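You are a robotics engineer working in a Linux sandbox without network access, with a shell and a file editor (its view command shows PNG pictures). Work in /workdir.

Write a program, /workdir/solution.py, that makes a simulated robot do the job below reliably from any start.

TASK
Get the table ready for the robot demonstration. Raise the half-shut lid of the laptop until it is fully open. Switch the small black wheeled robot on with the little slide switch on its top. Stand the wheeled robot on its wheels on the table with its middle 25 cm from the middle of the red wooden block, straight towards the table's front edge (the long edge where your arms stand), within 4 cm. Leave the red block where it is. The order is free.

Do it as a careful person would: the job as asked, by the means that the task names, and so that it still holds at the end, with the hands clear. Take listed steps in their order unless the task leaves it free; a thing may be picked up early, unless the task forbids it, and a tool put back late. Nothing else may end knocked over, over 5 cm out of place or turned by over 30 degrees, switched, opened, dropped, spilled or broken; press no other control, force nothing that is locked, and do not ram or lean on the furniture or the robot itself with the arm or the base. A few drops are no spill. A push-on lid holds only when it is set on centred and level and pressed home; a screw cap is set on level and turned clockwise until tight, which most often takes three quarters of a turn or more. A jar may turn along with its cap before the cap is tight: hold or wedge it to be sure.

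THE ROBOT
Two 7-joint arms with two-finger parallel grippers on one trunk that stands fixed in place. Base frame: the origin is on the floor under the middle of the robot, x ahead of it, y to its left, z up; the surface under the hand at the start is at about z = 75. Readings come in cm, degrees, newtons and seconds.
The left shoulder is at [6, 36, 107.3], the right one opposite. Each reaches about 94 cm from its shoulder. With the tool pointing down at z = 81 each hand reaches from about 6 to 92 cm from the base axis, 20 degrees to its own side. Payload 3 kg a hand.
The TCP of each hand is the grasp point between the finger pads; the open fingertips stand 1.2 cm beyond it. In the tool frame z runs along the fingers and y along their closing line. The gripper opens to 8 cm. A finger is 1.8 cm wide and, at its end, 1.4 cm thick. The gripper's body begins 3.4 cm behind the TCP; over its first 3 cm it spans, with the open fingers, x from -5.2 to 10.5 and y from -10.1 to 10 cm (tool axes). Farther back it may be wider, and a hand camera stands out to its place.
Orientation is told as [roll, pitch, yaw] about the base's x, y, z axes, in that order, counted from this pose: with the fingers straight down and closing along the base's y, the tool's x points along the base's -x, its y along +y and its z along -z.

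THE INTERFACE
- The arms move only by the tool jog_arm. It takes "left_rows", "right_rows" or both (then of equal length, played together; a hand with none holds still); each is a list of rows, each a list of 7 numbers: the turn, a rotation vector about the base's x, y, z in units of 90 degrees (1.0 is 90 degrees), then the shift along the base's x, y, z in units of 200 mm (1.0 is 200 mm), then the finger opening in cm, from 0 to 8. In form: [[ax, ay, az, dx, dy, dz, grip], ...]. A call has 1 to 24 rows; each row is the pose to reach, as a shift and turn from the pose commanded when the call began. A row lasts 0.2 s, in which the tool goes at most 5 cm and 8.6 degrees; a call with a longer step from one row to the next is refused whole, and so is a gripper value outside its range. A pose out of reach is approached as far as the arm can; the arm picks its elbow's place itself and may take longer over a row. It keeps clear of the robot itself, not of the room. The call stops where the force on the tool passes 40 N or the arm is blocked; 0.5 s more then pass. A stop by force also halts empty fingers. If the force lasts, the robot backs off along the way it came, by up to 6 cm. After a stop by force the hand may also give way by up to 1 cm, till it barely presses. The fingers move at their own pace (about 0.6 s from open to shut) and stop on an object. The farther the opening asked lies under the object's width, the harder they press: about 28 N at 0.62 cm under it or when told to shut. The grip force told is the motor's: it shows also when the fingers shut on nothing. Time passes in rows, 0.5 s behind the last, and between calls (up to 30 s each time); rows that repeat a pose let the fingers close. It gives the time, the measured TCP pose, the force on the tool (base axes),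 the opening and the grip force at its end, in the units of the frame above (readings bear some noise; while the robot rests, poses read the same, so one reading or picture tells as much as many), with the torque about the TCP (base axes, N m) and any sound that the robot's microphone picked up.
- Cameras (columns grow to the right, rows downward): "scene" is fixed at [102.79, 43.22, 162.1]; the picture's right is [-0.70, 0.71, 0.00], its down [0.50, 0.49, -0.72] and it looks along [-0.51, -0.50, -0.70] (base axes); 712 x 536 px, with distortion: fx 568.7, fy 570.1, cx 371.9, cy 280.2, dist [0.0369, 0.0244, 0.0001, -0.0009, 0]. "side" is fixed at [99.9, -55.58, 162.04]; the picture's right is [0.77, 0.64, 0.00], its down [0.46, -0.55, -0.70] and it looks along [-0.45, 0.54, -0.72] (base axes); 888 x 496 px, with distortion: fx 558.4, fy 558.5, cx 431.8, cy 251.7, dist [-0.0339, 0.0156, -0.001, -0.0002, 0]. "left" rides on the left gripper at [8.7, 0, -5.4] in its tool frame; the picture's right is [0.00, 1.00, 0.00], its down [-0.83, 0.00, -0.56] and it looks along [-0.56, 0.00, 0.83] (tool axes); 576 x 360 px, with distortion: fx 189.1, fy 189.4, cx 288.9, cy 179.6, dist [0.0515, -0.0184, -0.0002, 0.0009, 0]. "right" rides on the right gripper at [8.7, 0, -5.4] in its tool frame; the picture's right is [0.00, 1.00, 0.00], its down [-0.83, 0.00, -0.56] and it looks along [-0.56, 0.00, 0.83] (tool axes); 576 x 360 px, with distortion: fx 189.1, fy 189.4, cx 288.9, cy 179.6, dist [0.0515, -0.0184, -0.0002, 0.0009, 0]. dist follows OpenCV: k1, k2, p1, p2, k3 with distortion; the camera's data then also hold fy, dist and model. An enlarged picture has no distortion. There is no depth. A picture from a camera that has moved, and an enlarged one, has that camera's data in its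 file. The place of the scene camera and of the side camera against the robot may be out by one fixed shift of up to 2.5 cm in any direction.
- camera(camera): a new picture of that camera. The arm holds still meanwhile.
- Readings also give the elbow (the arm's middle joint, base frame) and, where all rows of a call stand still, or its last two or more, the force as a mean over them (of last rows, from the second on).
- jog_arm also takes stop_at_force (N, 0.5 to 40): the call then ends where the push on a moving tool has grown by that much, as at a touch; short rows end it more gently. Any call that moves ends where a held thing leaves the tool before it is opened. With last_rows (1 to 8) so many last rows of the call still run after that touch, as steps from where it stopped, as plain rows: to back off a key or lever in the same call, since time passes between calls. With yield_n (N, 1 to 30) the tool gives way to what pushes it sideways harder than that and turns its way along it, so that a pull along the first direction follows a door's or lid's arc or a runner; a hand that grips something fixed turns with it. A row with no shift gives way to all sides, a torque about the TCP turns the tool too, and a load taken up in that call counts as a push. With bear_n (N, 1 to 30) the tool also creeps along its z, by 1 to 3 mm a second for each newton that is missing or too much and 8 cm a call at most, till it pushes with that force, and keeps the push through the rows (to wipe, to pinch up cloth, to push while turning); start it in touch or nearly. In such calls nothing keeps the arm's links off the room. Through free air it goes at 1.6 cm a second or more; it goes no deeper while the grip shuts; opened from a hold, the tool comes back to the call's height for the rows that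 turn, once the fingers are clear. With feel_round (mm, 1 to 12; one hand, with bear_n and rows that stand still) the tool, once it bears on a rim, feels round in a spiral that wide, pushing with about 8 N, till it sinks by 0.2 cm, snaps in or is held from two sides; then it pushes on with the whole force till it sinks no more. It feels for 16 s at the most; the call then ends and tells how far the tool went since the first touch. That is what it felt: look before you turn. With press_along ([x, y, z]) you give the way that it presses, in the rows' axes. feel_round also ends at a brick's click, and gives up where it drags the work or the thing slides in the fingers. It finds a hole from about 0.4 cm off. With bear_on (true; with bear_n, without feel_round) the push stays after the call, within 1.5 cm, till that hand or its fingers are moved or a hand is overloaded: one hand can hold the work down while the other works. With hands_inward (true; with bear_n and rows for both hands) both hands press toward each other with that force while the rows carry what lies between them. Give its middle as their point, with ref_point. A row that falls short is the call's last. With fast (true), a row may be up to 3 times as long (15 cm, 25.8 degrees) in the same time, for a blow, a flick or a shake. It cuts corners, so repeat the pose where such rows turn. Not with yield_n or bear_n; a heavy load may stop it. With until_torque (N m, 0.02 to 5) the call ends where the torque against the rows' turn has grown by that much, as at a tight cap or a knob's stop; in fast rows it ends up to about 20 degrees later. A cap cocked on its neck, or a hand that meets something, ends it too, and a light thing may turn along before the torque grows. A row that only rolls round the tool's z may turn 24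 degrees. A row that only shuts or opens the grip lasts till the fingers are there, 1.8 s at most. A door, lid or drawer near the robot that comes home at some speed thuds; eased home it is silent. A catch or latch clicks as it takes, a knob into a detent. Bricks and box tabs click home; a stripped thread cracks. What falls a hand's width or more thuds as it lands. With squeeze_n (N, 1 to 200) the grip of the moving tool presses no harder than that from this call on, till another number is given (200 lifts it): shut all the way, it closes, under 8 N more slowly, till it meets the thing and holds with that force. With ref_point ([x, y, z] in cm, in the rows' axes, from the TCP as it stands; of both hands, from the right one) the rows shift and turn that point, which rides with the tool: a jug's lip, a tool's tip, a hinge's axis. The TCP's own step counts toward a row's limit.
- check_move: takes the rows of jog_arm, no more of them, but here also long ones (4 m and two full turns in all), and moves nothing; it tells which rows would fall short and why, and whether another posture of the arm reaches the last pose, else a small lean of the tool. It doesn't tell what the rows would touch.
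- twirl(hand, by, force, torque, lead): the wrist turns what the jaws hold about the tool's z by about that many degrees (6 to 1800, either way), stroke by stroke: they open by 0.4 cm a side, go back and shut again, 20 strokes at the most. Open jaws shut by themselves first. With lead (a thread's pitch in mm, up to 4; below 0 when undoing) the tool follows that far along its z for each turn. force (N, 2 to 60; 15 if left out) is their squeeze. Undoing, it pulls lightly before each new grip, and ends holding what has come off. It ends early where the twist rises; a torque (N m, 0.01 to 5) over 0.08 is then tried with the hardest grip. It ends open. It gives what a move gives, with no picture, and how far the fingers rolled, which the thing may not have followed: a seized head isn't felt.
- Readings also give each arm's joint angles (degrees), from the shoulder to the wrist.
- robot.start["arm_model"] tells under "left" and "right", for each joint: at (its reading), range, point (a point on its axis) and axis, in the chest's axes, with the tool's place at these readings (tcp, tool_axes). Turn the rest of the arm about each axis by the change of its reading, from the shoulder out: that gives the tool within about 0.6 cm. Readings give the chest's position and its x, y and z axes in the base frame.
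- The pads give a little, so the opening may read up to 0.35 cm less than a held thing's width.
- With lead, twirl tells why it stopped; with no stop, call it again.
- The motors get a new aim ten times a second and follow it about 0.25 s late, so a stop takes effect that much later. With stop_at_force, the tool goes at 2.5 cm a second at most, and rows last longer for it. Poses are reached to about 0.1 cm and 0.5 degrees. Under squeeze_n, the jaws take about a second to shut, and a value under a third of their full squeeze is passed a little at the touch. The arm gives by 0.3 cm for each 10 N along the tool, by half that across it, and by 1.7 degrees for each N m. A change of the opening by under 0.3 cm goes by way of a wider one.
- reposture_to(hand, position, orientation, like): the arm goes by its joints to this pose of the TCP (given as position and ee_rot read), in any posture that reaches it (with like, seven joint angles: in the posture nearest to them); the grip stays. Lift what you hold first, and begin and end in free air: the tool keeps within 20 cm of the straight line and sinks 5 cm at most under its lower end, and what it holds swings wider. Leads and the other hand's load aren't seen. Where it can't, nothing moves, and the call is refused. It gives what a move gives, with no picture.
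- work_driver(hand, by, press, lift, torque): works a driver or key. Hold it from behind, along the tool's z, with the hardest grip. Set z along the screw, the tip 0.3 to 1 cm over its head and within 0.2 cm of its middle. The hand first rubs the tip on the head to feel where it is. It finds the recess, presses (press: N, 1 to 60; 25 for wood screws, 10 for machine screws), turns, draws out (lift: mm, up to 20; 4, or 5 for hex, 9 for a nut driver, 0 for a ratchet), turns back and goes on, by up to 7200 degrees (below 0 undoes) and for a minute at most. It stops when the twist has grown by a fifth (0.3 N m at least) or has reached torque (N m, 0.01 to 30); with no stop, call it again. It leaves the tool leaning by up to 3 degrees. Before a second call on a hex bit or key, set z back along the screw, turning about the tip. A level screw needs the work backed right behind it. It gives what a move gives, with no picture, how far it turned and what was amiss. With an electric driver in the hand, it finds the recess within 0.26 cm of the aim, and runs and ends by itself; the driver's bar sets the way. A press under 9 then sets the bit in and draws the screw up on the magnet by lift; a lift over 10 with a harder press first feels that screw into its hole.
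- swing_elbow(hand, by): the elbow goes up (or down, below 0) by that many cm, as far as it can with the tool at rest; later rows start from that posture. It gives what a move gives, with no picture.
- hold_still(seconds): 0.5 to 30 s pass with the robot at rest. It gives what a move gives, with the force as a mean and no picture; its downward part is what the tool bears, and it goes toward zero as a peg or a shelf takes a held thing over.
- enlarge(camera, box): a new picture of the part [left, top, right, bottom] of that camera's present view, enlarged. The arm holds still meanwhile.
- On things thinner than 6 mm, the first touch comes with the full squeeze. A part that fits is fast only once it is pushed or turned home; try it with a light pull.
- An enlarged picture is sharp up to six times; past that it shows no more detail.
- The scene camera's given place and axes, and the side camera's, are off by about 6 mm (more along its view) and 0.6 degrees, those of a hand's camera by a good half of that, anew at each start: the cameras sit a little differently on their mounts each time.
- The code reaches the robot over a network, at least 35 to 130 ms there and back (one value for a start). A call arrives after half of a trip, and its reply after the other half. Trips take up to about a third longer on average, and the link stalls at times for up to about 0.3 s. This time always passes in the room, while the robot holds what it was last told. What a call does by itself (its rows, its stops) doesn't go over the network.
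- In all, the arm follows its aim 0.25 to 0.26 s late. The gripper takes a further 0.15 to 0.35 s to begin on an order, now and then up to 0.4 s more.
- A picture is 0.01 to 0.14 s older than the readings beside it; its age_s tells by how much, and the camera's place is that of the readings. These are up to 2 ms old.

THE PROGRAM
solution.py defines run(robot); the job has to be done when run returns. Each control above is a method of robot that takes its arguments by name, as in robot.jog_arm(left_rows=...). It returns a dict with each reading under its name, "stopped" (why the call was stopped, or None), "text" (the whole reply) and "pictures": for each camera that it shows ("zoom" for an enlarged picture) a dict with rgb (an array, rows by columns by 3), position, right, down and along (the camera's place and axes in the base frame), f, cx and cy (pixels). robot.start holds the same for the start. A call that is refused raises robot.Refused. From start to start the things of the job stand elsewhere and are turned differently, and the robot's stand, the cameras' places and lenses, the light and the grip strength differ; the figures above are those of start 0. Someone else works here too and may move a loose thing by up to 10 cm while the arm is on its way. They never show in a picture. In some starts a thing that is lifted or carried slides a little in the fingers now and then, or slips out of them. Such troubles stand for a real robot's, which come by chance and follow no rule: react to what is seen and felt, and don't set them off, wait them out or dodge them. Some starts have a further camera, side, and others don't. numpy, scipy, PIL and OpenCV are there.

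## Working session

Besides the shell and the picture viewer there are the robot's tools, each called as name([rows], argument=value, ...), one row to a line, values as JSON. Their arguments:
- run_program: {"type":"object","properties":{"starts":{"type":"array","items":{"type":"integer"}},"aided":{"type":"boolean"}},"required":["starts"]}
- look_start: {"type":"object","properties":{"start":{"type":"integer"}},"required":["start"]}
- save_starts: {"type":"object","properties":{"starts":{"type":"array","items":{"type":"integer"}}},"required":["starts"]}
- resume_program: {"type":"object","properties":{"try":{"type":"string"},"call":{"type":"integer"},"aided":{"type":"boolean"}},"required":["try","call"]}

Start 0 reads:
clock: 0.0
left_position: [58.68, 15.68, 117.17]
left_ee_rot: [0.0, 0.0, 0.0]
left_contact_force: [0.3, 0.5, 0.2]
left_torque: [-0.02, -0.02, 0.01]
left_finger_gap: 8.03
left_gripper_force: 0.2
left_joint angles: [16.5, 0.3, 4.6, 103.3, 0.0, 76.4, 21.1]
left_elbow: [14.1, 33.12, 138.86]
right_position: [53.97, -31.36, 114.63]
right_ee_rot: [0.0, 0.0, 0.0]
right_contact_force: [0.2, -0.8, 0.1]
right_torque: [0.01, 0.01, 0.03]
right_finger_gap: 8.0
right_gripper_force: 0.1
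right_joint angles: [1.1, -14.0, 4.0, 122.8, 1.0, 71.1, 4.7]
right_elbow: [6.34, -35.46, 140.01]
chest position: [-0.0, -0.0, 107.31]
chest axes: [[1.0, 0.0, 0.0], [0.0, 1.0, 0.0], [0.0, 0.0, 1.0]]
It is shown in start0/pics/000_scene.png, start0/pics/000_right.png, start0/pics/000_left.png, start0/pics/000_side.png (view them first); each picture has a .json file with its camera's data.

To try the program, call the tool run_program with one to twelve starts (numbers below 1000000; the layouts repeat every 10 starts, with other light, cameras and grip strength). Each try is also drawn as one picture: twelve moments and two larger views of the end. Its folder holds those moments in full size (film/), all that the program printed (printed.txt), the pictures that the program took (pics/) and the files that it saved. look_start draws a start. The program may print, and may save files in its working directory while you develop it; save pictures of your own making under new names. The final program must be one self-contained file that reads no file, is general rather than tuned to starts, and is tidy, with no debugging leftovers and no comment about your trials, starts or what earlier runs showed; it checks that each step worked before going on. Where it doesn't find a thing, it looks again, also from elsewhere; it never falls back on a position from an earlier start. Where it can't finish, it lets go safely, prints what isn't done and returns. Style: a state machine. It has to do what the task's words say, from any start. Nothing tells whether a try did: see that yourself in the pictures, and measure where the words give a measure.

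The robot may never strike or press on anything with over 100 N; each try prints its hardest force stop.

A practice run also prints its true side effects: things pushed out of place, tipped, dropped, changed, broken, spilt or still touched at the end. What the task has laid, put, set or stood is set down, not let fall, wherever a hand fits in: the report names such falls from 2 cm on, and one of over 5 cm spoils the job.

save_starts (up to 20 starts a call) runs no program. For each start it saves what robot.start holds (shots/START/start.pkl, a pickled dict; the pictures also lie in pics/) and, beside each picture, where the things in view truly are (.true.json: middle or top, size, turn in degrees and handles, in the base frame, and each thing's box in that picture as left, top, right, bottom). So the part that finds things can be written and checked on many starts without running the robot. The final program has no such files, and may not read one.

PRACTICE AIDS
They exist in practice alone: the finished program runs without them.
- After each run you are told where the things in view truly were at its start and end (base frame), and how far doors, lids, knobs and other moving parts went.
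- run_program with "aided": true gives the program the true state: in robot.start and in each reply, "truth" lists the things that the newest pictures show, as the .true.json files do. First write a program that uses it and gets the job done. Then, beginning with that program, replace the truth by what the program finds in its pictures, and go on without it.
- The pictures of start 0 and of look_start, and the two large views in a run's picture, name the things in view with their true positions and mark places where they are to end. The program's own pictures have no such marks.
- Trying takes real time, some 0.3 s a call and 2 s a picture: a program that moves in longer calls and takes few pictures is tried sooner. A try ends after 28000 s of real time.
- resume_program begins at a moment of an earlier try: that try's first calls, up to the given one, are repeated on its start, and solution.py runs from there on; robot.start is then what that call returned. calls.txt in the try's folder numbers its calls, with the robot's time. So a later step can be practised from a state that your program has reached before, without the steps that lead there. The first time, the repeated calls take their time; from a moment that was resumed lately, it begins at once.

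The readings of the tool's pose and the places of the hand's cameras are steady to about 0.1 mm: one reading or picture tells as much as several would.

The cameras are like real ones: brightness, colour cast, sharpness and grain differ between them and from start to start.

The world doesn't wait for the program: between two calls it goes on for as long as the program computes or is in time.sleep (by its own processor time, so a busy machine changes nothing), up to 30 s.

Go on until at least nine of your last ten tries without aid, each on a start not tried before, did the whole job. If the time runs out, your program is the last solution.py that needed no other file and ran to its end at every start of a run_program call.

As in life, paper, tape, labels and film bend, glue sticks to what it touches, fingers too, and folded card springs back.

```bash
cd /workdir; ls -laR . | head -50; cat start0/pics/*.json; nproc; free -g
```

```text
.:
total 16
drwxr-xr-x  4 agent agent 4096 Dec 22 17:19 .
drwxr-xr-x 22 root  root  4096 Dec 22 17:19 ..
drwxr-xr-x  2 agent agent 4096 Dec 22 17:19 pics
drwxr-xr-x  3 agent agent 4096 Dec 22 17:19 start0

./pics:
total 8
drwxr-xr-x 2 agent agent 4096 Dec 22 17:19 .
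drwxr-xr-x 4 agent agent 4096 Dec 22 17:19 ..

./start0:
total 12
drwxr-xr-x 3 agent agent 4096 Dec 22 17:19 .
drwxr-xr-x 4 agent agent 4096 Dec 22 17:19 ..
drwxr-xr-x 2 agent agent 4096 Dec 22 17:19 pics

./start0/pics:
total 1500
drwxr-xr-x 2 agent agent   4096 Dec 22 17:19 .
drwxr-xr-x 3 agent agent   4096 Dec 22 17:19 ..
-rw-r--r-- 1 agent agent    270 Jan  1  1970 000_left.json
-rw-r--r-- 1 agent agent 263716 Jan  1  1970 000_left.png
-rw-r--r-- 1 agent agent    271 Jan  1  1970 000_right.json
-rw-r--r-- 1 agent agent 255199 Jan  1  1970 000_right.png
-rw-r--r-- 1 agent agent    273 Jan  1  1970 000_scene.json
-rw-r--r-- 1 agent agent 436689 Jan  1  1970 000_scene.png
-rw-r--r-- 1 agent agent    274 Jan  1  1970 000_side.json
-rw-r--r-- 1 agent agent 547287 Jan  1  1970 000_side.png
{"position": [49.98, 15.74, 122.54], "right": [-0.001, 1.0, 0.001], "down": [0.8273, 0.0003, 0.5618], "along": [0.5618, 0.0014, -0.8273], "f": 189.1, "cx": 288.9, "cy": 179.6, "fy": 189.4, "dist": [0.0515, -0.0184, -0.0002, 0.0009, 0], "model": "radial", "age_s": 0.023}{"position": [45.32, -31.34, 120.06], "right": [-0.0009, 1.0, 0.001], "down": [0.8273, 0.0002, 0.5617], "along": [0.5617, 0.0013, -0.8273], "f": 189.1, "cx": 288.9, "cy": 179.6, "fy": 189.4, "dist": [0.0515, -0.0184, -0.0002, 0.0009, 0], "model": "radial", "age_s": 0.05}{"position": [102.79, 43.22, 162.1], "right": [-0.7024, 0.7118, 0.0], "down": [0.497, 0.4905, -0.7158], "along": [-0.5095, -0.5028, -0.6983], "f": 568.7, "cx": 371.9, "cy": 280.2, "fy": 570.1, "dist": [0.0369, 0.0244, 0.0001, -0.0009, 0], "model": "radial", "age_s": 0.095}{"position": [99.9, -55.58, 162.04], "right": [0.7699, 0.6382, 0.0], "down": [0.4568, -0.5511, -0.6983], "along": [-0.4456, 0.5376, -0.7158], "f": 558.4, "cx": 431.8, "cy": 251.7, "fy": 558.5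, "dist": [-0.0339, 0.0156, -0.001, -0.0002, 0], "model": "radial", "age_s": 0.064}2
               total        used        free      shared  buff/cache   available
Mem:               3           0           3           0           0           3
Swap:              0           0           0
```

View /workdir/start0/pics/000_scene.png

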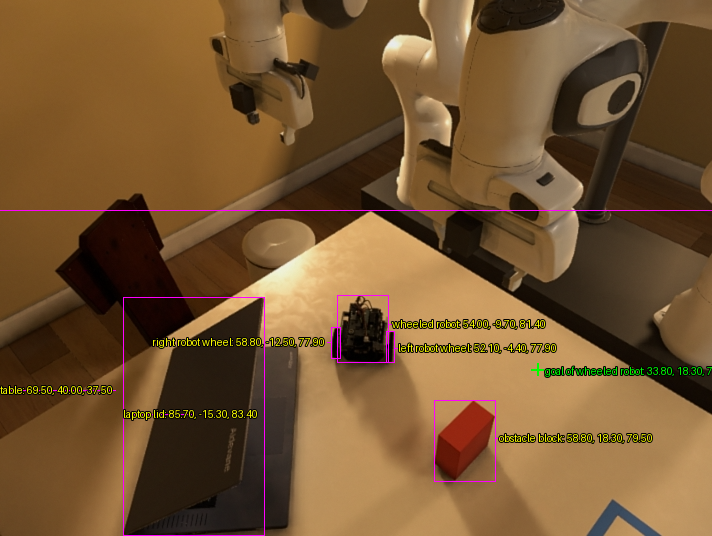

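View /workdir/start0/pics/000_side.png

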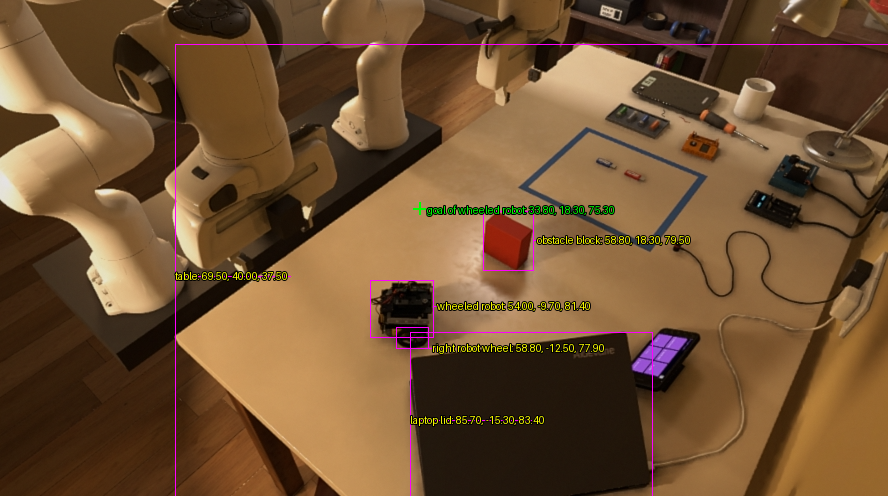

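View /workdir/start0/pics/000_left.png

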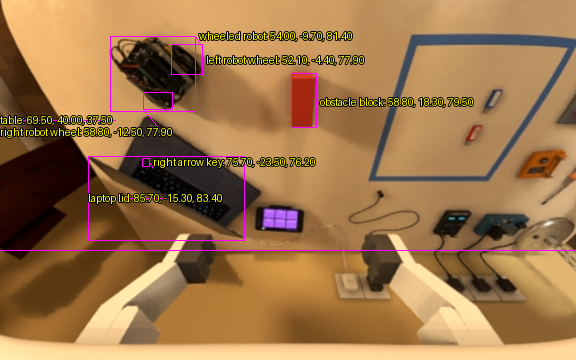

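View /workdir/start0/pics/000_right.png

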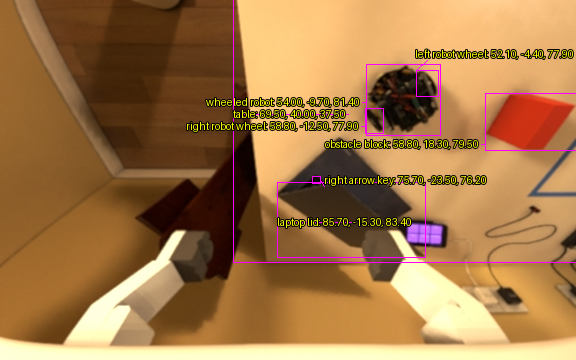

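save_starts(starts=[0,1,2,3,4,5,6,7,8,9,10,11,12,13,14,15,16,17,18,19])

```text
shots/0: start.pkl, pics/000_scene.true.json, pics/000_right.true.json, pics/000_left.true.json, pics/000_side.true.json
shots/1: start.pkl, pics/000_scene.true.json, pics/000_right.true.json, pics/000_left.true.json, pics/000_side.true.json
shots/2: start.pkl, pics/000_scene.true.json, pics/000_right.true.json, pics/000_left.true.json, pics/000_side.true.json
shots/3: start.pkl, pics/000_scene.true.json, pics/000_right.true.json, pics/000_left.true.json, pics/000_side.true.json
shots/4: start.pkl, pics/000_scene.true.json, pics/000_right.true.json, pics/000_left.true.json, pics/000_side.true.json
shots/5: start.pkl, pics/000_scene.true.json, pics/000_right.true.json, pics/000_left.true.json, pics/000_side.true.json
shots/6: start.pkl, pics/000_scene.true.json, pics/000_right.true.json, pics/000_left.true.json, pics/000_side.true.json
shots/7: start.pkl, pics/000_scene.true.json, pics/000_right.true.json, pics/000_left.true.json, pics/000_side.true.json
shots/8: start.pkl, pics/000_scene.true.json, pics/000_right.true.json, pics/000_left.true.json, pics/000_side.true.json
shots/9: start.pkl, pics/000_scene.true.json, pics/000_right.true.json, pics/000_left.true.json, pics/000_side.true.json
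shots/10: start.pkl, pics/000_scene.true.json, pics/000_right.true.json, pics/000_left.true.json, pics/000_side.true.json
shots/11: start.pkl, pics/000_scene.true.json, pics/000_right.true.json, pics/000_left.true.json, pics/000_side.true.json
shots/12: start.pkl, pics/000_scene.true.json, pics/000_right.true.json, pics/000_left.true.json, pics/000_side.true.json
shots/13: start.pkl, pics/000_scene.true.json, pics/000_right.true.json, pics/000_left.true.json, pics/000_side.true.json
shots/14: start.pkl, pics/000_scene.true.json, pics/000_right.true.json, pics/000_left.true.json, pics/000_side.true.json
shots/15: start.pkl, pics/000_scene.true.json, pics/000_right.true.json, pics/000_left.true.json, pics/000_side.true.json
shots/16: start.pkl, pics/000_scene.true.json, pics/000_right.true.json, pics/000_left.true.json, pics/000_side.true.json
shots/17: start.pkl, pics/000_scene.true.json, pics/000_right.true.json, pics/000_left.true.json, pics/000_side.true.json
shots/18: start.pkl, pics/000_scene.true.json, pics/000_right.true.json, pics/000_left.true.json, pics/000_side.true.json
shots/19: start.pkl, pics/000_scene.true.json, pics/000_right.true.json, pics/000_left.true.json, pics/000_side.true.json
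```

```bash
cd /workdir; ls -R shots/0; cat shots/0/pics/000_scene.true.json; echo; cat shots/0/pics/000_left.true.json; echo; python3 -c "
import pickle
d=pickle.load(open('shots/0/start.pkl','rb'))
for k,v in d.items():
    if k=='pictures':
        for c,p in v.items(): print(c,{a:(b if a!='rgb' else b.shape) for a,b in p.items()})
    else: print(k,':',v)
"; python3 -V; python3 -c "import cv2,scipy,numpy;print(cv2.__version__,scipy.__version__,numpy.__version__)"; pip list 2>/dev/null
```

```text
shots/0:
pics
start.pkl

shots/0/pics:
000_left.json
000_left.png
000_left.true.json
000_right.json
000_right.png
000_right.true.json
000_scene.json
000_scene.png
000_scene.true.json
000_side.json
000_side.png
000_side.true.json
{"time_s": 0.0, "things": [{"name": "laptop lid", "centre": [85.7, -15.3, 83.4], "handles": [[78.9, -9.1, 89.9]], "moves": "turns", "axis": [0.67, 0.74, 0.0], "pivot": [92.6, -21.6, 75.9], "now": 35.0, "shut_open": [0.0, 105.0], "box": [123, 297, 264, 535]}, {"name": "wheeled robot", "centre": [54.0, -9.7, 81.4], "size": [11.8, 8.8, 12.7], "yaw": -140.0, "tilt": 0, "foot_top_z": [75.0, 87.7], "box": [337, 295, 388, 362]}, {"name": "table", "centre": [69.5, 40.0, 37.5], "size": [160.0, 95.0, 75.0], "yaw": -90.0, "tilt": 0, "foot_top_z": [0.0, 75.0], "box": [-9, 210, 751, 569]}, {"name": "obstacle block", "centre": [58.8, 18.3, 79.5], "size": [9.0, 4.4, 9.0], "yaw": 0.0, "tilt": 0, "foot_top_z": [75.0, 84.0], "box": [434, 400, 495, 481]}, {"name": "right robot wheel", "centre": [58.8, -12.5, 77.9], "moves": "turns", "axis": [-0.64, 0.77, 0.0], "pivot": [58.8, -12.5, 77.9], "now": -0.0, "shut_open": [0.0, 360.0], "box": [331, 327, 340, 358]}, {"name": "left robot wheel", "centre": [52.1, -4.4, 77.9], "moves": "turns", "axis": [-0.64, 0.77, 0.0], "pivot":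 [52.1, -4.4, 77.9], "now": -0.0, "shut_open": [0.0, 360.0], "box": [386, 331, 394, 362]}, {"name": "right arrow key", "centre": [75.7, -23.5, 76.2], "handles": [[75.7, -23.5, 76.3]], "moves": "slides", "axis": [0.0, 0.0, -1.0], "now": -0.0, "shut_open": [0.0, 0.2]}]}
{"time_s": 0.0, "things": [{"name": "laptop lid", "centre": [85.7, -15.3, 83.4], "handles": [[78.9, -9.1, 89.9]], "moves": "turns", "axis": [0.67, 0.74, 0.0], "pivot": [92.6, -21.6, 75.9], "now": 35.0, "shut_open": [0.0, 105.0], "box": [88, 156, 244, 240]}, {"name": "wheeled robot", "centre": [54.0, -9.7, 81.4], "size": [11.8, 8.8, 12.7], "yaw": -140.0, "tilt": 0, "foot_top_z": [75.0, 87.7], "box": [110, 36, 195, 111]}, {"name": "table", "centre": [69.5, 40.0, 37.5], "size": [160.0, 95.0, 75.0], "yaw": -90.0, "tilt": 0, "foot_top_z": [0.0, 75.0], "box": [-23, -7, 612, 250]}, {"name": "obstacle block", "centre": [58.8, 18.3, 79.5], "size": [9.0, 4.4, 9.0], "yaw": 0.0, "tilt": 0, "foot_top_z": [75.0, 84.0], "box": [291, 73, 316, 127]}, {"name": "right robot wheel", "centre": [58.8, -12.5, 77.9], "moves": "turns", "axis": [-0.64, 0.77, 0.0], "pivot": [58.8, -12.5, 77.9], "now": -0.0, "shut_open": [0.0, 360.0], "box": [143, 92, 172, 109]}, {"name": "left robot wheel", "centre": [52.1, -4.4, 77.9], "moves": "turns", "axis": [-0.64, 0.77, 0.0], "pivot": [52.1, -4.4, 77.9], "now": -0.0, "shut_open": [0.0, 360.0], "box": [171, 44, 202, 74]}, {"name": "right arrow key", "centre": [75.7, -23.5, 76.2], "handles": [[75.7, -23.5, 76.3]], "moves": "slides", "axis": [0.0, 0.0, -1.0], "now": -0.0, "shut_open": [0.0, 0.2], "box": [142, 158, 149, 166]}]}
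stopped : None
text : clock: 0.0
left_position: [58.68, 15.68, 117.17]
left_ee_rot: [0.0, 0.0, 0.0]
left_contact_force: [0.3, 0.5, 0.2]
left_torque: [-0.02, -0.02, 0.01]
left_finger_gap: 8.03
left_gripper_force: 0.2
left_joint angles: [16.5, 0.3, 4.6, 103.3, 0.0, 76.4, 21.1]
left_elbow: [14.1, 33.12, 138.86]
right_position: [53.97, -31.36, 114.63]
right_ee_rot: [0.0, 0.0, 0.0]
right_contact_force: [0.2, -0.8, 0.1]
right_torque: [0.01, 0.01, 0.03]
right_finger_gap: 8.0
right_gripper_force: 0.1
right_joint angles: [1.1, -14.0, 4.0, 122.8, 1.0, 71.1, 4.7]
right_elbow: [6.34, -35.46, 140.01]
chest position: [-0.0, -0.0, 107.31]
chest axes: [[1.0, 0.0, 0.0], [0.0, 1.0, 0.0], [0.0, 0.0, 1.0]]
clock : 0.0
left_position : [58.68, 15.68, 117.17]
left_ee_rot : [0.0, 0.0, 0.0]
left_contact_force : [0.3, 0.5, 0.2]
left_torque : [-0.02, -0.02, 0.01]
left_finger_gap : 8.03
left_gripper_force : 0.2
left_joint angles : [16.5, 0.3, 4.6, 103.3, 0.0, 76.4, 21.1]
left_elbow : [14.1, 33.12, 138.86]
right_position : [53.97, -31.36, 114.63]
right_ee_rot : [0.0, 0.0, 0.0]
right_contact_force : [0.2, -0.8, 0.1]
right_torque : [0.01, 0.01, 0.03]
right_finger_gap : 8.0
right_gripper_force : 0.1
right_joint angles : [1.1, -14.0, 4.0, 122.8, 1.0, 71.1, 4.7]
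right_elbow : [6.34, -35.46, 140.01]
chest position : [-0.0, -0.0, 107.31]
chest axes : [[1.0, 0.0, 0.0], [0.0, 1.0, 0.0], [0.0, 0.0, 1.0]]
scene {'position': array([102.79,  43.22, 162.1 ]), 'right': array([-0.7024,  0.7118,  0.    ]), 'down': array([ 0.497 ,  0.4905, -0.7158]), 'along': array([-0.5095, -0.5028, -0.6983]), 'f': 568.7, 'cx': 371.9, 'cy': 280.2, 'fy': 570.1, 'dist': array([ 0.0369,  0.0244,  0.0001, -0.0009,  0.    ]), 'model': 'radial', 'age_s': 0.095, 'rgb': (536, 712, 3)}
right {'position': array([ 45.32, -31.34, 120.06]), 'right': array([-9.e-04,  1.e+00,  1.e-03]), 'down': array([8.273e-01, 2.000e-04, 5.617e-01]), 'along': array([ 0.5617,  0.0013, -0.8273]), 'f': 189.1, 'cx': 288.9, 'cy': 179.6, 'fy': 189.4, 'dist': array([ 0.0515, -0.0184, -0.0002,  0.0009,  0.    ]), 'model': 'radial', 'age_s': 0.05, 'rgb': (360, 576, 3)}
left {'position': array([ 49.98,  15.74, 122.54]), 'right': array([-0.001,  1.   ,  0.001]), 'down': array([8.273e-01, 3.000e-04, 5.618e-01]), 'along': array([ 0.5618,  0.0014, -0.8273]), 'f': 189.1, 'cx': 288.9, 'cy': 179.6, 'fy': 189.4, 'dist': array([ 0.0515, -0.0184, -0.0002,  0.0009,  0.    ]), 'model': 'radial', 'age_s': 0.023, 'rgb': (360, 576, 3)}
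side {'position': array([ 99.9 , -55.58, 162.04]), 'right': array([0.7699, 0.6382, 0.    ]), 'down': array([ 0.4568, -0.5511, -0.6983]), 'along': array([-0.4456,  0.5376, -0.7158]), 'f': 558.4, 'cx': 431.8, 'cy': 251.7, 'fy': 558.5, 'dist': array([-0.0339,  0.0156, -0.001 , -0.0002,  0.    ]), 'model': 'radial', 'age_s': 0.064, 'rgb': (496, 888, 3)}
arm_model : {'left': {'at': [16.48, 0.27, 4.63, 103.32, -0.02, 76.42, 21.11], 'range': [[-164.0, 164.0], [-99.0, 99.0], [-164.0, 164.0], [6.0, 174.0], [-164.0, 164.0], [-33.0, 179.0], [-209.0, 119.0]], 'point': [[6.0, 36.0, 0.0], [6.0, 36.0, 0.0], [6.14, 35.96, 31.6], [13.84, 32.99, 31.56], [50.47, 18.84, 30.56], [50.47, 18.84, 30.56], [58.67, 15.67, 19.86]], 'axis': [[0.0, 0.0, -1.0], [0.2837, 0.9589, 0.0], [-0.0045, 0.0013, -1.0], [0.3602, 0.9329, -0.0004], [-0.9067, 0.3502, 0.235], [0.3603, 0.9329, 0.0], [0.0001, -0.0001, 1.0]], 'slides': [False, False, False, False, False, False, False], 'tcp': [58.67, 15.68, 9.86], 'tool_axes': [[-1.0, 0.0001, 0.0001], [0.0001, 1.0, 0.0001], [-0.0001, 0.0001, -1.0]]}, 'right': {'at': [1.09, -13.98, 4.05, 122.81, 1.03, 71.14, 4.68], 'range': [[-164.0, 164.0], [-99.0, 99.0], [-164.0, 164.0], [6.0, 174.0], [-164.0, 164.0], [-33.0, 179.0], [-209.0, 119.0]], 'point': [[6.0, -36.0, 0.0], [6.0, -36.0, 0.0], [-1.63, -36.15, 30.66], [6.34, -35.41, 32.65], [45.2, -32.08, 28.04], [45.2, -32.08, 28.04], [53.97, -31.36, 17.34]], 'axis': [[0.0, 0.0, 1.0], [-0.019, 0.9998, 0.0], [-0.2416, -0.0046, 0.9704], [-0.0874, 0.996, -0.0171], [0.9432, 0.0772, -0.3233], [-0.0816, 0.9967, 0.0], [0.0, 0.0, -1.0]], 'slides': [False, False, False, False, False, False, False], 'tcp': [53.97, -31.36, 7.34], 'tool_axes': [[-1.0, 0.0, 0.0], [0.0, 1.0, 0.0], [0.0, 0.0, -1.0]]}}
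Python 3.13.15
4.12.0 1.16.1 2.3.5
```

```bash
cd /workdir; mkdir -p dev; cat > dev/sum.py <<'E'
import pickle,json,glob,sys
import numpy as np
for s in range(20):
    d=pickle.load(open(f'shots/{s}/start.pkl','rb'))
    T={}
    for f in glob.glob(f'shots/{s}/pics/*.true.json'):
        for t in json.load(open(f))['things']: T[t['name']]=t
    print('==',s,[k for k in ('scene','side','left','right') if k in d], d['left_position'],d['right_position'], d['chest position'], d['scene']['position'], d['scene']['rgb'].shape, d['left']['rgb'].shape, d['left']['f'])
    if s<10:
      for n,t in T.items():
        print('   ',n,{k:v for k,v in t.items() if k not in('name','box','moves')})
E
python3 dev/sum.py
```

```text
Traceback (most recent call last):
  File "/workdir/dev/sum.py", line 8, in <module>
    print('==',s,[k for k in ('scene','side','left','right') if k in d], d['left_position'],d['right_position'], d['chest position'], d['scene']['position'], d['scene']['rgb'].shape, d['left']['rgb'].shape, d['left']['f'])
                                                                                                                                      ~^^^^^^^^^
KeyError: 'scene'
```

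```bash
cd /workdir; cat > dev/mont.py <<'E'
import cv2,numpy as np,sys
def mont(files,out,cols,w,h,labels=None):
    ims=[]
    for i,f in enumerate(files):
        im=cv2.imread(f) if isinstance(f,str) else f
        if im is None: im=np.zeros((h,w,3),np.uint8)
        s=min(w/im.shape[1],h/im.shape[0]); im=cv2.resize(im,None,fx=s,fy=s,interpolation=cv2.INTER_AREA if s<1 else cv2.INTER_CUBIC)
        c=np.zeros((h,w,3),np.uint8); c[:im.shape[0],:im.shape[1]]=im[:h,:w]
        cv2.putText(c,str(labels[i] if labels else i),(4,18),0,0.6,(0,255,0),2)
        ims.append(c)
    while len(ims)%cols: ims.append(np.zeros((h,w,3),np.uint8))
    cv2.imwrite(out,np.vstack([np.hstack(ims[i:i+cols]) for i in range(0,len(ims),cols)]))
if __name__=='__main__':
    for cam in ('scene','left','right','side'):
        mont([f'shots/{s}/pics/000_{cam}.png' for s in range(12)],f'dev/m_{cam}.png',3,600,400)
E
python3 dev/mont.py 2>/dev/null
```

```text
(no output)
```

```bash
cd /workdir; sed -i "s/d=pickle.load(open(f'shots\/{s}\/start.pkl','rb'))/d=pickle.load(open(f'shots\/{s}\/start.pkl','rb')); d.update(d['pictures'])/" dev/sum.py; python3 dev/sum.py
```

```text
== 0 ['scene', 'side', 'left', 'right'] [58.68, 15.68, 117.17] [53.97, -31.36, 114.63] [-0.0, -0.0, 107.31] [102.79  43.22 162.1 ] (536, 712, 3) (360, 576, 3) 189.1
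    laptop lid {'centre': [85.7, -15.3, 83.4], 'handles': [[78.9, -9.1, 89.9]], 'axis': [0.67, 0.74, 0.0], 'pivot': [92.6, -21.6, 75.9], 'now': 35.0, 'shut_open': [0.0, 105.0]}
    wheeled robot {'centre': [54.0, -9.7, 81.4], 'size': [11.8, 8.8, 12.7], 'yaw': -140.0, 'tilt': 0, 'foot_top_z': [75.0, 87.7]}
    table {'centre': [69.5, 40.0, 37.5], 'size': [160.0, 95.0, 75.0], 'yaw': -90.0, 'tilt': 0, 'foot_top_z': [0.0, 75.0]}
    obstacle block {'centre': [58.8, 18.3, 79.5], 'size': [9.0, 4.4, 9.0], 'yaw': 0.0, 'tilt': 0, 'foot_top_z': [75.0, 84.0]}
    right robot wheel {'centre': [58.8, -12.5, 77.9], 'axis': [-0.64, 0.77, 0.0], 'pivot': [58.8, -12.5, 77.9], 'now': -0.0, 'shut_open': [0.0, 360.0]}
    left robot wheel {'centre': [52.1, -4.4, 77.9], 'axis': [-0.64, 0.77, 0.0], 'pivot': [52.1, -4.4, 77.9], 'now': -0.0, 'shut_open': [0.0, 360.0]}
    right arrow key {'centre': [75.7, -23.5, 76.2], 'handles': [[75.7, -23.5, 76.3]], 'axis': [0.0, 0.0, -1.0], 'now': -0.0, 'shut_open': [0.0, 0.2]}
== 1 ['scene', 'side', 'left', 'right'] [66.25, 13.67, 116.21] [54.06, -37.66, 112.31] [0.01, 0.01, 107.32] [ 96.14 -69.64 156.5 ] (536, 712, 3) (360, 576, 3) 189.1
    laptop lid {'centre': [85.7, -20.3, 83.4], 'handles': [[78.9, -14.1, 89.9]], 'axis': [0.67, 0.74, 0.0], 'pivot': [92.6, -26.6, 75.9], 'now': 35.0, 'shut_open': [0.0, 105.0]}
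    robot power switch {'centre': [55.1, -16.2, 84.6], 'handles': [[55.1, -16.2, 84.7]], 'axis': [0.77, 0.64, 0.0], 'now': 0.0, 'shut_open': [0.0, 0.7]}
    wheeled robot {'centre': [54.0, -14.7, 81.4], 'size': [11.8, 8.8, 12.7], 'yaw': -140.0, 'tilt': 0, 'foot_top_z': [75.0, 87.7]}
    table {'centre': [69.5, 35.0, 37.5], 'size': [160.0, 95.0, 75.0], 'yaw': -90.0, 'tilt': 0, 'foot_top_z': [0.0, 75.0]}
    obstacle block {'centre': [59.8, 22.3, 79.5], 'size': [9.0, 4.4, 9.0], 'yaw': 0.0, 'tilt': 0, 'foot_top_z': [75.0, 84.0]}
    right robot wheel {'centre': [58.8, -17.5, 77.9], 'axis': [-0.64, 0.77, 0.0], 'pivot': [58.8, -17.5, 77.9], 'now': -0.0, 'shut_open': [0.0, 360.0]}
    right arrow key {'centre': [75.7, -28.5, 76.2], 'handles': [[75.7, -28.5, 76.3]], 'axis': [0.0, 0.0, -1.0], 'now': -0.0, 'shut_open': [0.0, 0.2]}
    down arrow key {'centre': [77.0, -27.1, 76.2], 'handles': [[77.0, -27.1, 76.3]], 'axis': [0.0, 0.0, -1.0], 'now': -0.0, 'shut_open': [0.0, 0.2]}
    second shift key {'centre': [77.9, -28.9, 76.2], 'handles': [[77.9, -28.9, 76.3]], 'axis': [0.0, 0.0, -1.0], 'now': -0.0, 'shut_open': [0.0, 0.2]}
    enter key {'centre': [79.0, -30.6, 76.2], 'handles': [[79.0, -30.6, 76.3]], 'axis': [0.0, 0.0, -1.0], 'now': -0.0, 'shut_open': [0.0, 0.2]}
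    left robot wheel {'centre': [52.1, -9.4, 77.9], 'axis': [-0.64, 0.77, 0.0], 'pivot': [52.1, -9.4, 77.9], 'now': -0.0, 'shut_open': [0.0, 360.0]}
    backslash key {'centre': [79.9, -32.4, 76.2], 'handles': [[79.9, -32.4, 76.3]], 'axis': [0.0, 0.0, -1.0], 'now': -0.0, 'shut_open': [0.0, 0.2]}
== 2 ['scene', 'side', 'left', 'right'] [52.15, 20.09, 115.39] [50.36, -26.48, 119.15] [0.01, 0.01, 107.29] [ 93.94 -48.2  168.96] (536, 712, 3) (360, 576, 3) 189.1
    laptop lid {'centre': [85.7, -10.3, 83.4], 'handles': [[78.9, -4.1, 89.9]], 'axis': [0.67, 0.74, 0.0], 'pivot': [92.6, -16.6, 75.9], 'now': 35.0, 'shut_open': [0.0, 105.0]}
    wheeled robot {'centre': [54.0, -4.7, 81.4], 'size': [11.8, 8.8, 12.7], 'yaw': -140.0, 'tilt': 0, 'foot_top_z': [75.0, 87.7]}
    table {'centre': [69.5, 45.0, 37.5], 'size': [160.0, 95.0, 75.0], 'yaw': -90.0, 'tilt': 0, 'foot_top_z': [0.0, 75.0]}
    obstacle block {'centre': [56.4, 26.4, 79.5], 'size': [9.0, 4.4, 9.0], 'yaw': 0.0, 'tilt': 0, 'foot_top_z': [75.0, 84.0]}
    left robot wheel {'centre': [52.1, 0.6, 77.9], 'axis': [-0.64, 0.77, 0.0], 'pivot': [52.1, 0.6, 77.9], 'now': -0.0, 'shut_open': [0.0, 360.0]}
== 3 ['scene', 'side', 'left', 'right'] [55.42, 15.55, 113.35] [52.0, -24.85, 113.13] [0.01, -0.01, 107.3] [ 91.35 -37.88 175.97] (536, 712, 3) (360, 576, 3) 189.1
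    laptop lid {'centre': [85.7, -15.3, 83.4], 'handles': [[78.9, -9.1, 89.9]], 'axis': [0.67, 0.74, 0.0], 'pivot': [92.6, -21.6, 75.9], 'now': 35.0, 'shut_open': [0.0, 105.0]}
    wheeled robot {'centre': [54.0, -9.7, 81.4], 'size': [11.8, 8.8, 12.7], 'yaw': -140.0, 'tilt': 0, 'foot_top_z': [75.0, 87.7]}
    table {'centre': [69.5, 40.0, 37.5], 'size': [160.0, 95.0, 75.0], 'yaw': -90.0, 'tilt': 0, 'foot_top_z': [0.0, 75.0]}
    obstacle block {'centre': [56.6, 27.1, 79.5], 'size': [9.0, 4.4, 9.0], 'yaw': 0.0, 'tilt': 0, 'foot_top_z': [75.0, 84.0]}
    right robot wheel {'centre': [58.8, -12.5, 77.9], 'axis': [-0.64, 0.77, 0.0], 'pivot': [58.8, -12.5, 77.9], 'now': -0.0, 'shut_open': [0.0, 360.0]}
    left robot wheel {'centre': [52.1, -4.4, 77.9], 'axis': [-0.64, 0.77, 0.0], 'pivot': [52.1, -4.4, 77.9], 'now': -0.0, 'shut_open': [0.0, 360.0]}
    right arrow key {'centre': [75.7, -23.5, 76.2], 'handles': [[75.7, -23.5, 76.3]], 'axis': [0.0, 0.0, -1.0], 'now': -0.0, 'shut_open': [0.0, 0.2]}
    down arrow key {'centre': [77.0, -22.1, 76.2], 'handles': [[77.0, -22.1, 76.3]], 'axis': [0.0, 0.0, -1.0], 'now': -0.0, 'shut_open': [0.0, 0.2]}
== 4 ['scene', 'side', 'left', 'right'] [54.78, 19.93, 119.91] [48.15, -26.21, 122.95] [0.0, -0.0, 107.3] [104.95  -2.68 174.92] (536, 712, 3) (360, 576, 3) 189.1
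    laptop lid {'centre': [85.7, -15.3, 83.4], 'handles': [[78.9, -9.1, 89.9]], 'axis': [0.67, 0.74, 0.0], 'pivot': [92.6, -21.6, 75.9], 'now': 35.0, 'shut_open': [0.0, 105.0]}
    wheeled robot {'centre': [54.0, -9.7, 81.4], 'size': [11.8, 8.8, 12.7], 'yaw': -140.0, 'tilt': 0, 'foot_top_z': [75.0, 87.7]}
    table {'centre': [69.5, 40.0, 37.5], 'size': [160.0, 95.0, 75.0], 'yaw': -90.0, 'tilt': 0, 'foot_top_z': [0.0, 75.0]}
    obstacle block {'centre': [61.8, 16.2, 79.5], 'size': [9.0, 4.4, 9.0], 'yaw': 0.0, 'tilt': 0, 'foot_top_z': [75.0, 84.0]}
== 5 ['scene', 'side', 'left', 'right'] [65.03, 19.45, 119.57] [53.35, -39.1, 117.45] [-0.01, 0.0, 107.29] [106.03 -50.03 166.56] (536, 712, 3) (360, 576, 3) 189.1
    laptop lid {'centre': [85.7, -15.3, 83.4], 'handles': [[78.9, -9.1, 89.9]], 'axis': [0.67, 0.74, 0.0], 'pivot': [92.6, -21.6, 75.9], 'now': 35.0, 'shut_open': [0.0, 105.0]}
    robot power switch {'centre': [55.1, -11.2, 84.6], 'handles': [[55.1, -11.2, 84.7]], 'axis': [0.77, 0.64, 0.0], 'now': 0.0, 'shut_open': [0.0, 0.7]}
    wheeled robot {'centre': [54.0, -9.7, 81.4], 'size': [11.8, 8.8, 12.7], 'yaw': -140.0, 'tilt': 0, 'foot_top_z': [75.0, 87.7]}
    table {'centre': [69.5, 40.0, 37.5], 'size': [160.0, 95.0, 75.0], 'yaw': -90.0, 'tilt': 0, 'foot_top_z': [0.0, 75.0]}
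    obstacle block {'centre': [62.2, 17.9, 79.5], 'size': [9.0, 4.4, 9.0], 'yaw': 0.0, 'tilt': 0, 'foot_top_z': [75.0, 84.0]}
== 6 ['scene', 'side', 'left', 'right'] [61.81, 17.91, 113.62] [57.18, -35.18, 112.58] [0.01, 0.02, 107.31] [101.43 -66.93 150.5 ] (536, 712, 3) (360, 576, 3) 189.1
    laptop lid {'centre': [85.7, -20.3, 83.4], 'handles': [[78.9, -14.1, 89.9]], 'axis': [0.67, 0.74, 0.0], 'pivot': [92.6, -26.6, 75.9], 'now': 35.0, 'shut_open': [0.0, 105.0]}
    robot power switch {'centre': [55.1, -16.2, 84.6], 'handles': [[55.1, -16.2, 84.7]], 'axis': [0.77, 0.64, 0.0], 'now': 0.0, 'shut_open': [0.0, 0.7]}
    wheeled robot {'centre': [54.0, -14.7, 81.4], 'size': [11.8, 8.8, 12.7], 'yaw': -140.0, 'tilt': 0, 'foot_top_z': [75.0, 87.7]}
    table {'centre': [69.5, 35.0, 37.5], 'size': [160.0, 95.0, 75.0], 'yaw': -90.0, 'tilt': 0, 'foot_top_z': [0.0, 75.0]}
    obstacle block {'centre': [63.3, 10.8, 79.5], 'size': [9.0, 4.4, 9.0], 'yaw': 0.0, 'tilt': 0, 'foot_top_z': [75.0, 84.0]}
    right robot wheel {'centre': [58.8, -17.5, 77.9], 'axis': [-0.64, 0.77, 0.0], 'pivot': [58.8, -17.5, 77.9], 'now': -0.0, 'shut_open': [0.0, 360.0]}
    right arrow key {'centre': [75.7, -28.5, 76.2], 'handles': [[75.7, -28.5, 76.3]], 'axis': [0.0, 0.0, -1.0], 'now': -0.0, 'shut_open': [0.0, 0.2]}
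    down arrow key {'centre': [77.0, -27.1, 76.2], 'handles': [[77.0, -27.1, 76.3]], 'axis': [0.0, 0.0, -1.0], 'now': -0.0, 'shut_open': [0.0, 0.2]}
    second shift key {'centre': [77.9, -28.9, 76.2], 'handles': [[77.9, -28.9, 76.3]], 'axis': [0.0, 0.0, -1.0], 'now': -0.0, 'shut_open': [0.0, 0.2]}
    enter key {'centre': [79.0, -30.6, 76.2], 'handles': [[79.0, -30.6, 76.3]], 'axis': [0.0, 0.0, -1.0], 'now': -0.0, 'shut_open': [0.0, 0.2]}
    backslash key {'centre': [79.9, -32.4, 76.2], 'handles': [[79.9, -32.4, 76.3]], 'axis': [0.0, 0.0, -1.0], 'now': -0.0, 'shut_open': [0.0, 0.2]}
    up arrow key {'centre': [78.3, -25.7, 76.2], 'handles': [[78.3, -25.7, 76.3]], 'axis': [0.0, 0.0, -1.0], 'now': -0.0, 'shut_open': [0.0, 0.2]}
    left robot wheel {'centre': [52.1, -9.4, 77.9], 'axis': [-0.64, 0.77, 0.0], 'pivot': [52.1, -9.4, 77.9], 'now': -0.0, 'shut_open': [0.0, 360.0]}
    slash key {'centre': [80.0, -26.6, 76.2], 'handles': [[80.0, -26.6, 76.3]], 'axis': [0.0, 0.0, -1.0], 'now': -0.0, 'shut_open': [0.0, 0.2]}
    close bracket key {'centre': [81.2, -31.0, 76.2], 'handles': [[81.2, -31.0, 76.3]], 'axis': [0.0, 0.0, -1.0], 'now': -0.0, 'shut_open': [0.0, 0.2]}
    quote key {'centre': [80.7, -28.6, 76.2], 'handles': [[80.7, -28.6, 76.3]], 'axis': [0.0, 0.0, -1.0], 'now': -0.0, 'shut_open': [0.0, 0.2]}
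== 7 ['scene', 'side', 'left', 'right'] [60.15, 13.28, 116.3] [54.09, -29.62, 122.08] [0.01, 0.01, 107.32] [ 25.86 -73.62 155.02] (536, 712, 3) (360, 576, 3) 189.1
    laptop lid {'centre': [85.7, -20.3, 83.4], 'handles': [[78.9, -14.1, 89.9]], 'axis': [0.67, 0.74, 0.0], 'pivot': [92.6, -26.6, 75.9], 'now': 35.0, 'shut_open': [0.0, 105.0]}
    robot power switch {'centre': [55.1, -16.2, 84.6], 'handles': [[55.1, -16.2, 84.7]], 'axis': [0.77, 0.64, 0.0], 'now': 0.0, 'shut_open': [0.0, 0.7]}
    wheeled robot {'centre': [54.0, -14.7, 81.4], 'size': [11.8, 8.8, 12.7], 'yaw': -140.0, 'tilt': 0, 'foot_top_z': [75.0, 87.7]}
    table {'centre': [69.5, 35.0, 37.5], 'size': [160.0, 95.0, 75.0], 'yaw': -90.0, 'tilt': 0, 'foot_top_z': [0.0, 75.0]}
    obstacle block {'centre': [58.4, 20.4, 79.5], 'size': [9.0, 4.4, 9.0], 'yaw': 0.0, 'tilt': 0, 'foot_top_z': [75.0, 84.0]}
== 8 ['scene', 'side', 'left', 'right'] [56.15, 21.65, 112.21] [63.09, -20.02, 121.51] [0.01, -0.0, 107.3] [ 80.48  61.06 164.83] (536, 712, 3) (360, 576, 3) 189.1
    laptop lid {'centre': [85.7, -5.3, 83.4], 'handles': [[78.9, 0.9, 89.9]], 'axis': [0.67, 0.74, 0.0], 'pivot': [92.6, -11.6, 75.9], 'now': 35.0, 'shut_open': [0.0, 105.0]}
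    robot power switch {'centre': [55.1, -1.2, 84.6], 'handles': [[55.1, -1.2, 84.7]], 'axis': [0.77, 0.64, 0.0], 'now': 0.0, 'shut_open': [0.0, 0.7]}
    wheeled robot {'centre': [54.0, 0.3, 81.4], 'size': [11.8, 8.8, 12.7], 'yaw': -140.0, 'tilt': 0, 'foot_top_z': [75.0, 87.7]}
    table {'centre': [69.5, 50.0, 37.5], 'size': [160.0, 95.0, 75.0], 'yaw': -90.0, 'tilt': 0, 'foot_top_z': [0.0, 75.0]}
    obstacle block {'centre': [57.9, 25.1, 79.5], 'size': [9.0, 4.4, 9.0], 'yaw': 0.0, 'tilt': 0, 'foot_top_z': [75.0, 84.0]}
    left robot wheel {'centre': [52.1, 5.6, 77.9], 'axis': [-0.64, 0.77, 0.0], 'pivot': [52.1, 5.6, 77.9], 'now': -0.0, 'shut_open': [0.0, 360.0]}
    right robot wheel {'centre': [58.8, -2.5, 77.9], 'axis': [-0.64, 0.77, 0.0], 'pivot': [58.8, -2.5, 77.9], 'now': -0.0, 'shut_open': [0.0, 360.0]}
== 9 ['scene', 'side', 'left', 'right'] [54.04, 10.92, 118.23] [50.5, -36.16, 115.53] [-0.01, 0.01, 107.31] [ 83.13 -68.08 164.55] (536, 712, 3) (360, 576, 3) 189.1
    laptop lid {'centre': [85.7, -15.3, 83.4], 'handles': [[78.9, -9.1, 89.9]], 'axis': [0.67, 0.74, 0.0], 'pivot': [92.6, -21.6, 75.9], 'now': 35.0, 'shut_open': [0.0, 105.0]}
    robot power switch {'centre': [55.1, -11.2, 84.6], 'handles': [[55.1, -11.2, 84.7]], 'axis': [0.77, 0.64, 0.0], 'now': 0.0, 'shut_open': [0.0, 0.7]}
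    wheeled robot {'centre': [54.0, -9.7, 81.4], 'size': [11.8, 8.8, 12.7], 'yaw': -140.0, 'tilt': 0, 'foot_top_z': [75.0, 87.7]}
    table {'centre': [69.5, 40.0, 37.5], 'size': [160.0, 95.0, 75.0], 'yaw': -90.0, 'tilt': 0, 'foot_top_z': [0.0, 75.0]}
    obstacle block {'centre': [61.1, 22.8, 79.5], 'size': [9.0, 4.4, 9.0], 'yaw': 0.0, 'tilt': 0, 'foot_top_z': [75.0, 84.0]}
    left robot wheel {'centre': [52.1, -4.4, 77.9], 'axis': [-0.64, 0.77, 0.0], 'pivot': [52.1, -4.4, 77.9], 'now': -0.0, 'shut_open': [0.0, 360.0]}
== 10 ['scene', 'side', 'left', 'right'] [59.33, 12.24, 116.64] [61.0, -31.41, 119.74] [-0.02, -0.01, 107.3] [ 57.13 -83.69 149.41] (536, 712, 3) (360, 576, 3) 189.1
== 11 ['scene', 'side', 'left', 'right'] [59.81, 8.88, 118.43] [53.4, -36.37, 112.52] [-0.0, 0.01, 107.29] [ 86.41  52.58 169.5 ] (536, 712, 3) (360, 576, 3) 189.1
== 12 ['scene', 'side', 'left', 'right'] [61.67, 21.17, 115.55] [50.51, -30.98, 113.31] [0.02, 0.0, 107.3] [ 88.35 -75.87 147.18] (536, 712, 3) (360, 576, 3) 189.1
== 13 ['scene', 'side', 'left', 'right'] [58.75, 21.12, 113.97] [56.48, -36.35, 113.56] [0.0, -0.01, 107.29] [100.89  58.76 157.51] (536, 712, 3) (360, 576, 3) 189.1
== 14 ['scene', 'side', 'left', 'right'] [62.36, 21.52, 117.52] [48.95, -24.14, 121.2] [0.01, 0.01, 107.31] [105.03 -13.19 172.93] (536, 712, 3) (360, 576, 3) 189.1
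== 15 ['scene', 'side', 'left', 'right'] [53.14, 18.2, 113.27] [47.29, -32.5, 122.39] [0.0, -0.01, 107.31] [104.42 -49.08 163.62] (536, 712, 3) (360, 576, 3) 189.1
== 16 ['scene', 'side', 'left', 'right'] [48.29, 4.48, 120.92] [51.63, -35.88, 117.79] [0.0, 0.01, 107.3] [100.75 -74.01 144.37] (536, 712, 3) (360, 576, 3) 189.1
== 17 ['scene', 'side', 'left', 'right'] [52.78, 14.87, 119.91] [46.49, -25.18, 122.23] [-0.0, 0.01, 107.3] [  77.36 -107.89  167.14] (536, 712, 3) (360, 576, 3) 189.1
== 18 ['scene', 'side', 'left', 'right'] [60.38, 29.13, 115.61] [51.18, -26.58, 115.64] [-0.02, 0.01, 107.29] [100.36  61.67 149.74] (536, 712, 3) (360, 576, 3) 189.1
== 19 ['scene', 'side', 'left', 'right'] [64.32, 20.18, 114.01] [52.31, -33.3, 121.16] [-0.01, -0.0, 107.29] [101.02 -65.57 203.07] (536, 712, 3) (360, 576, 3) 189.1
```

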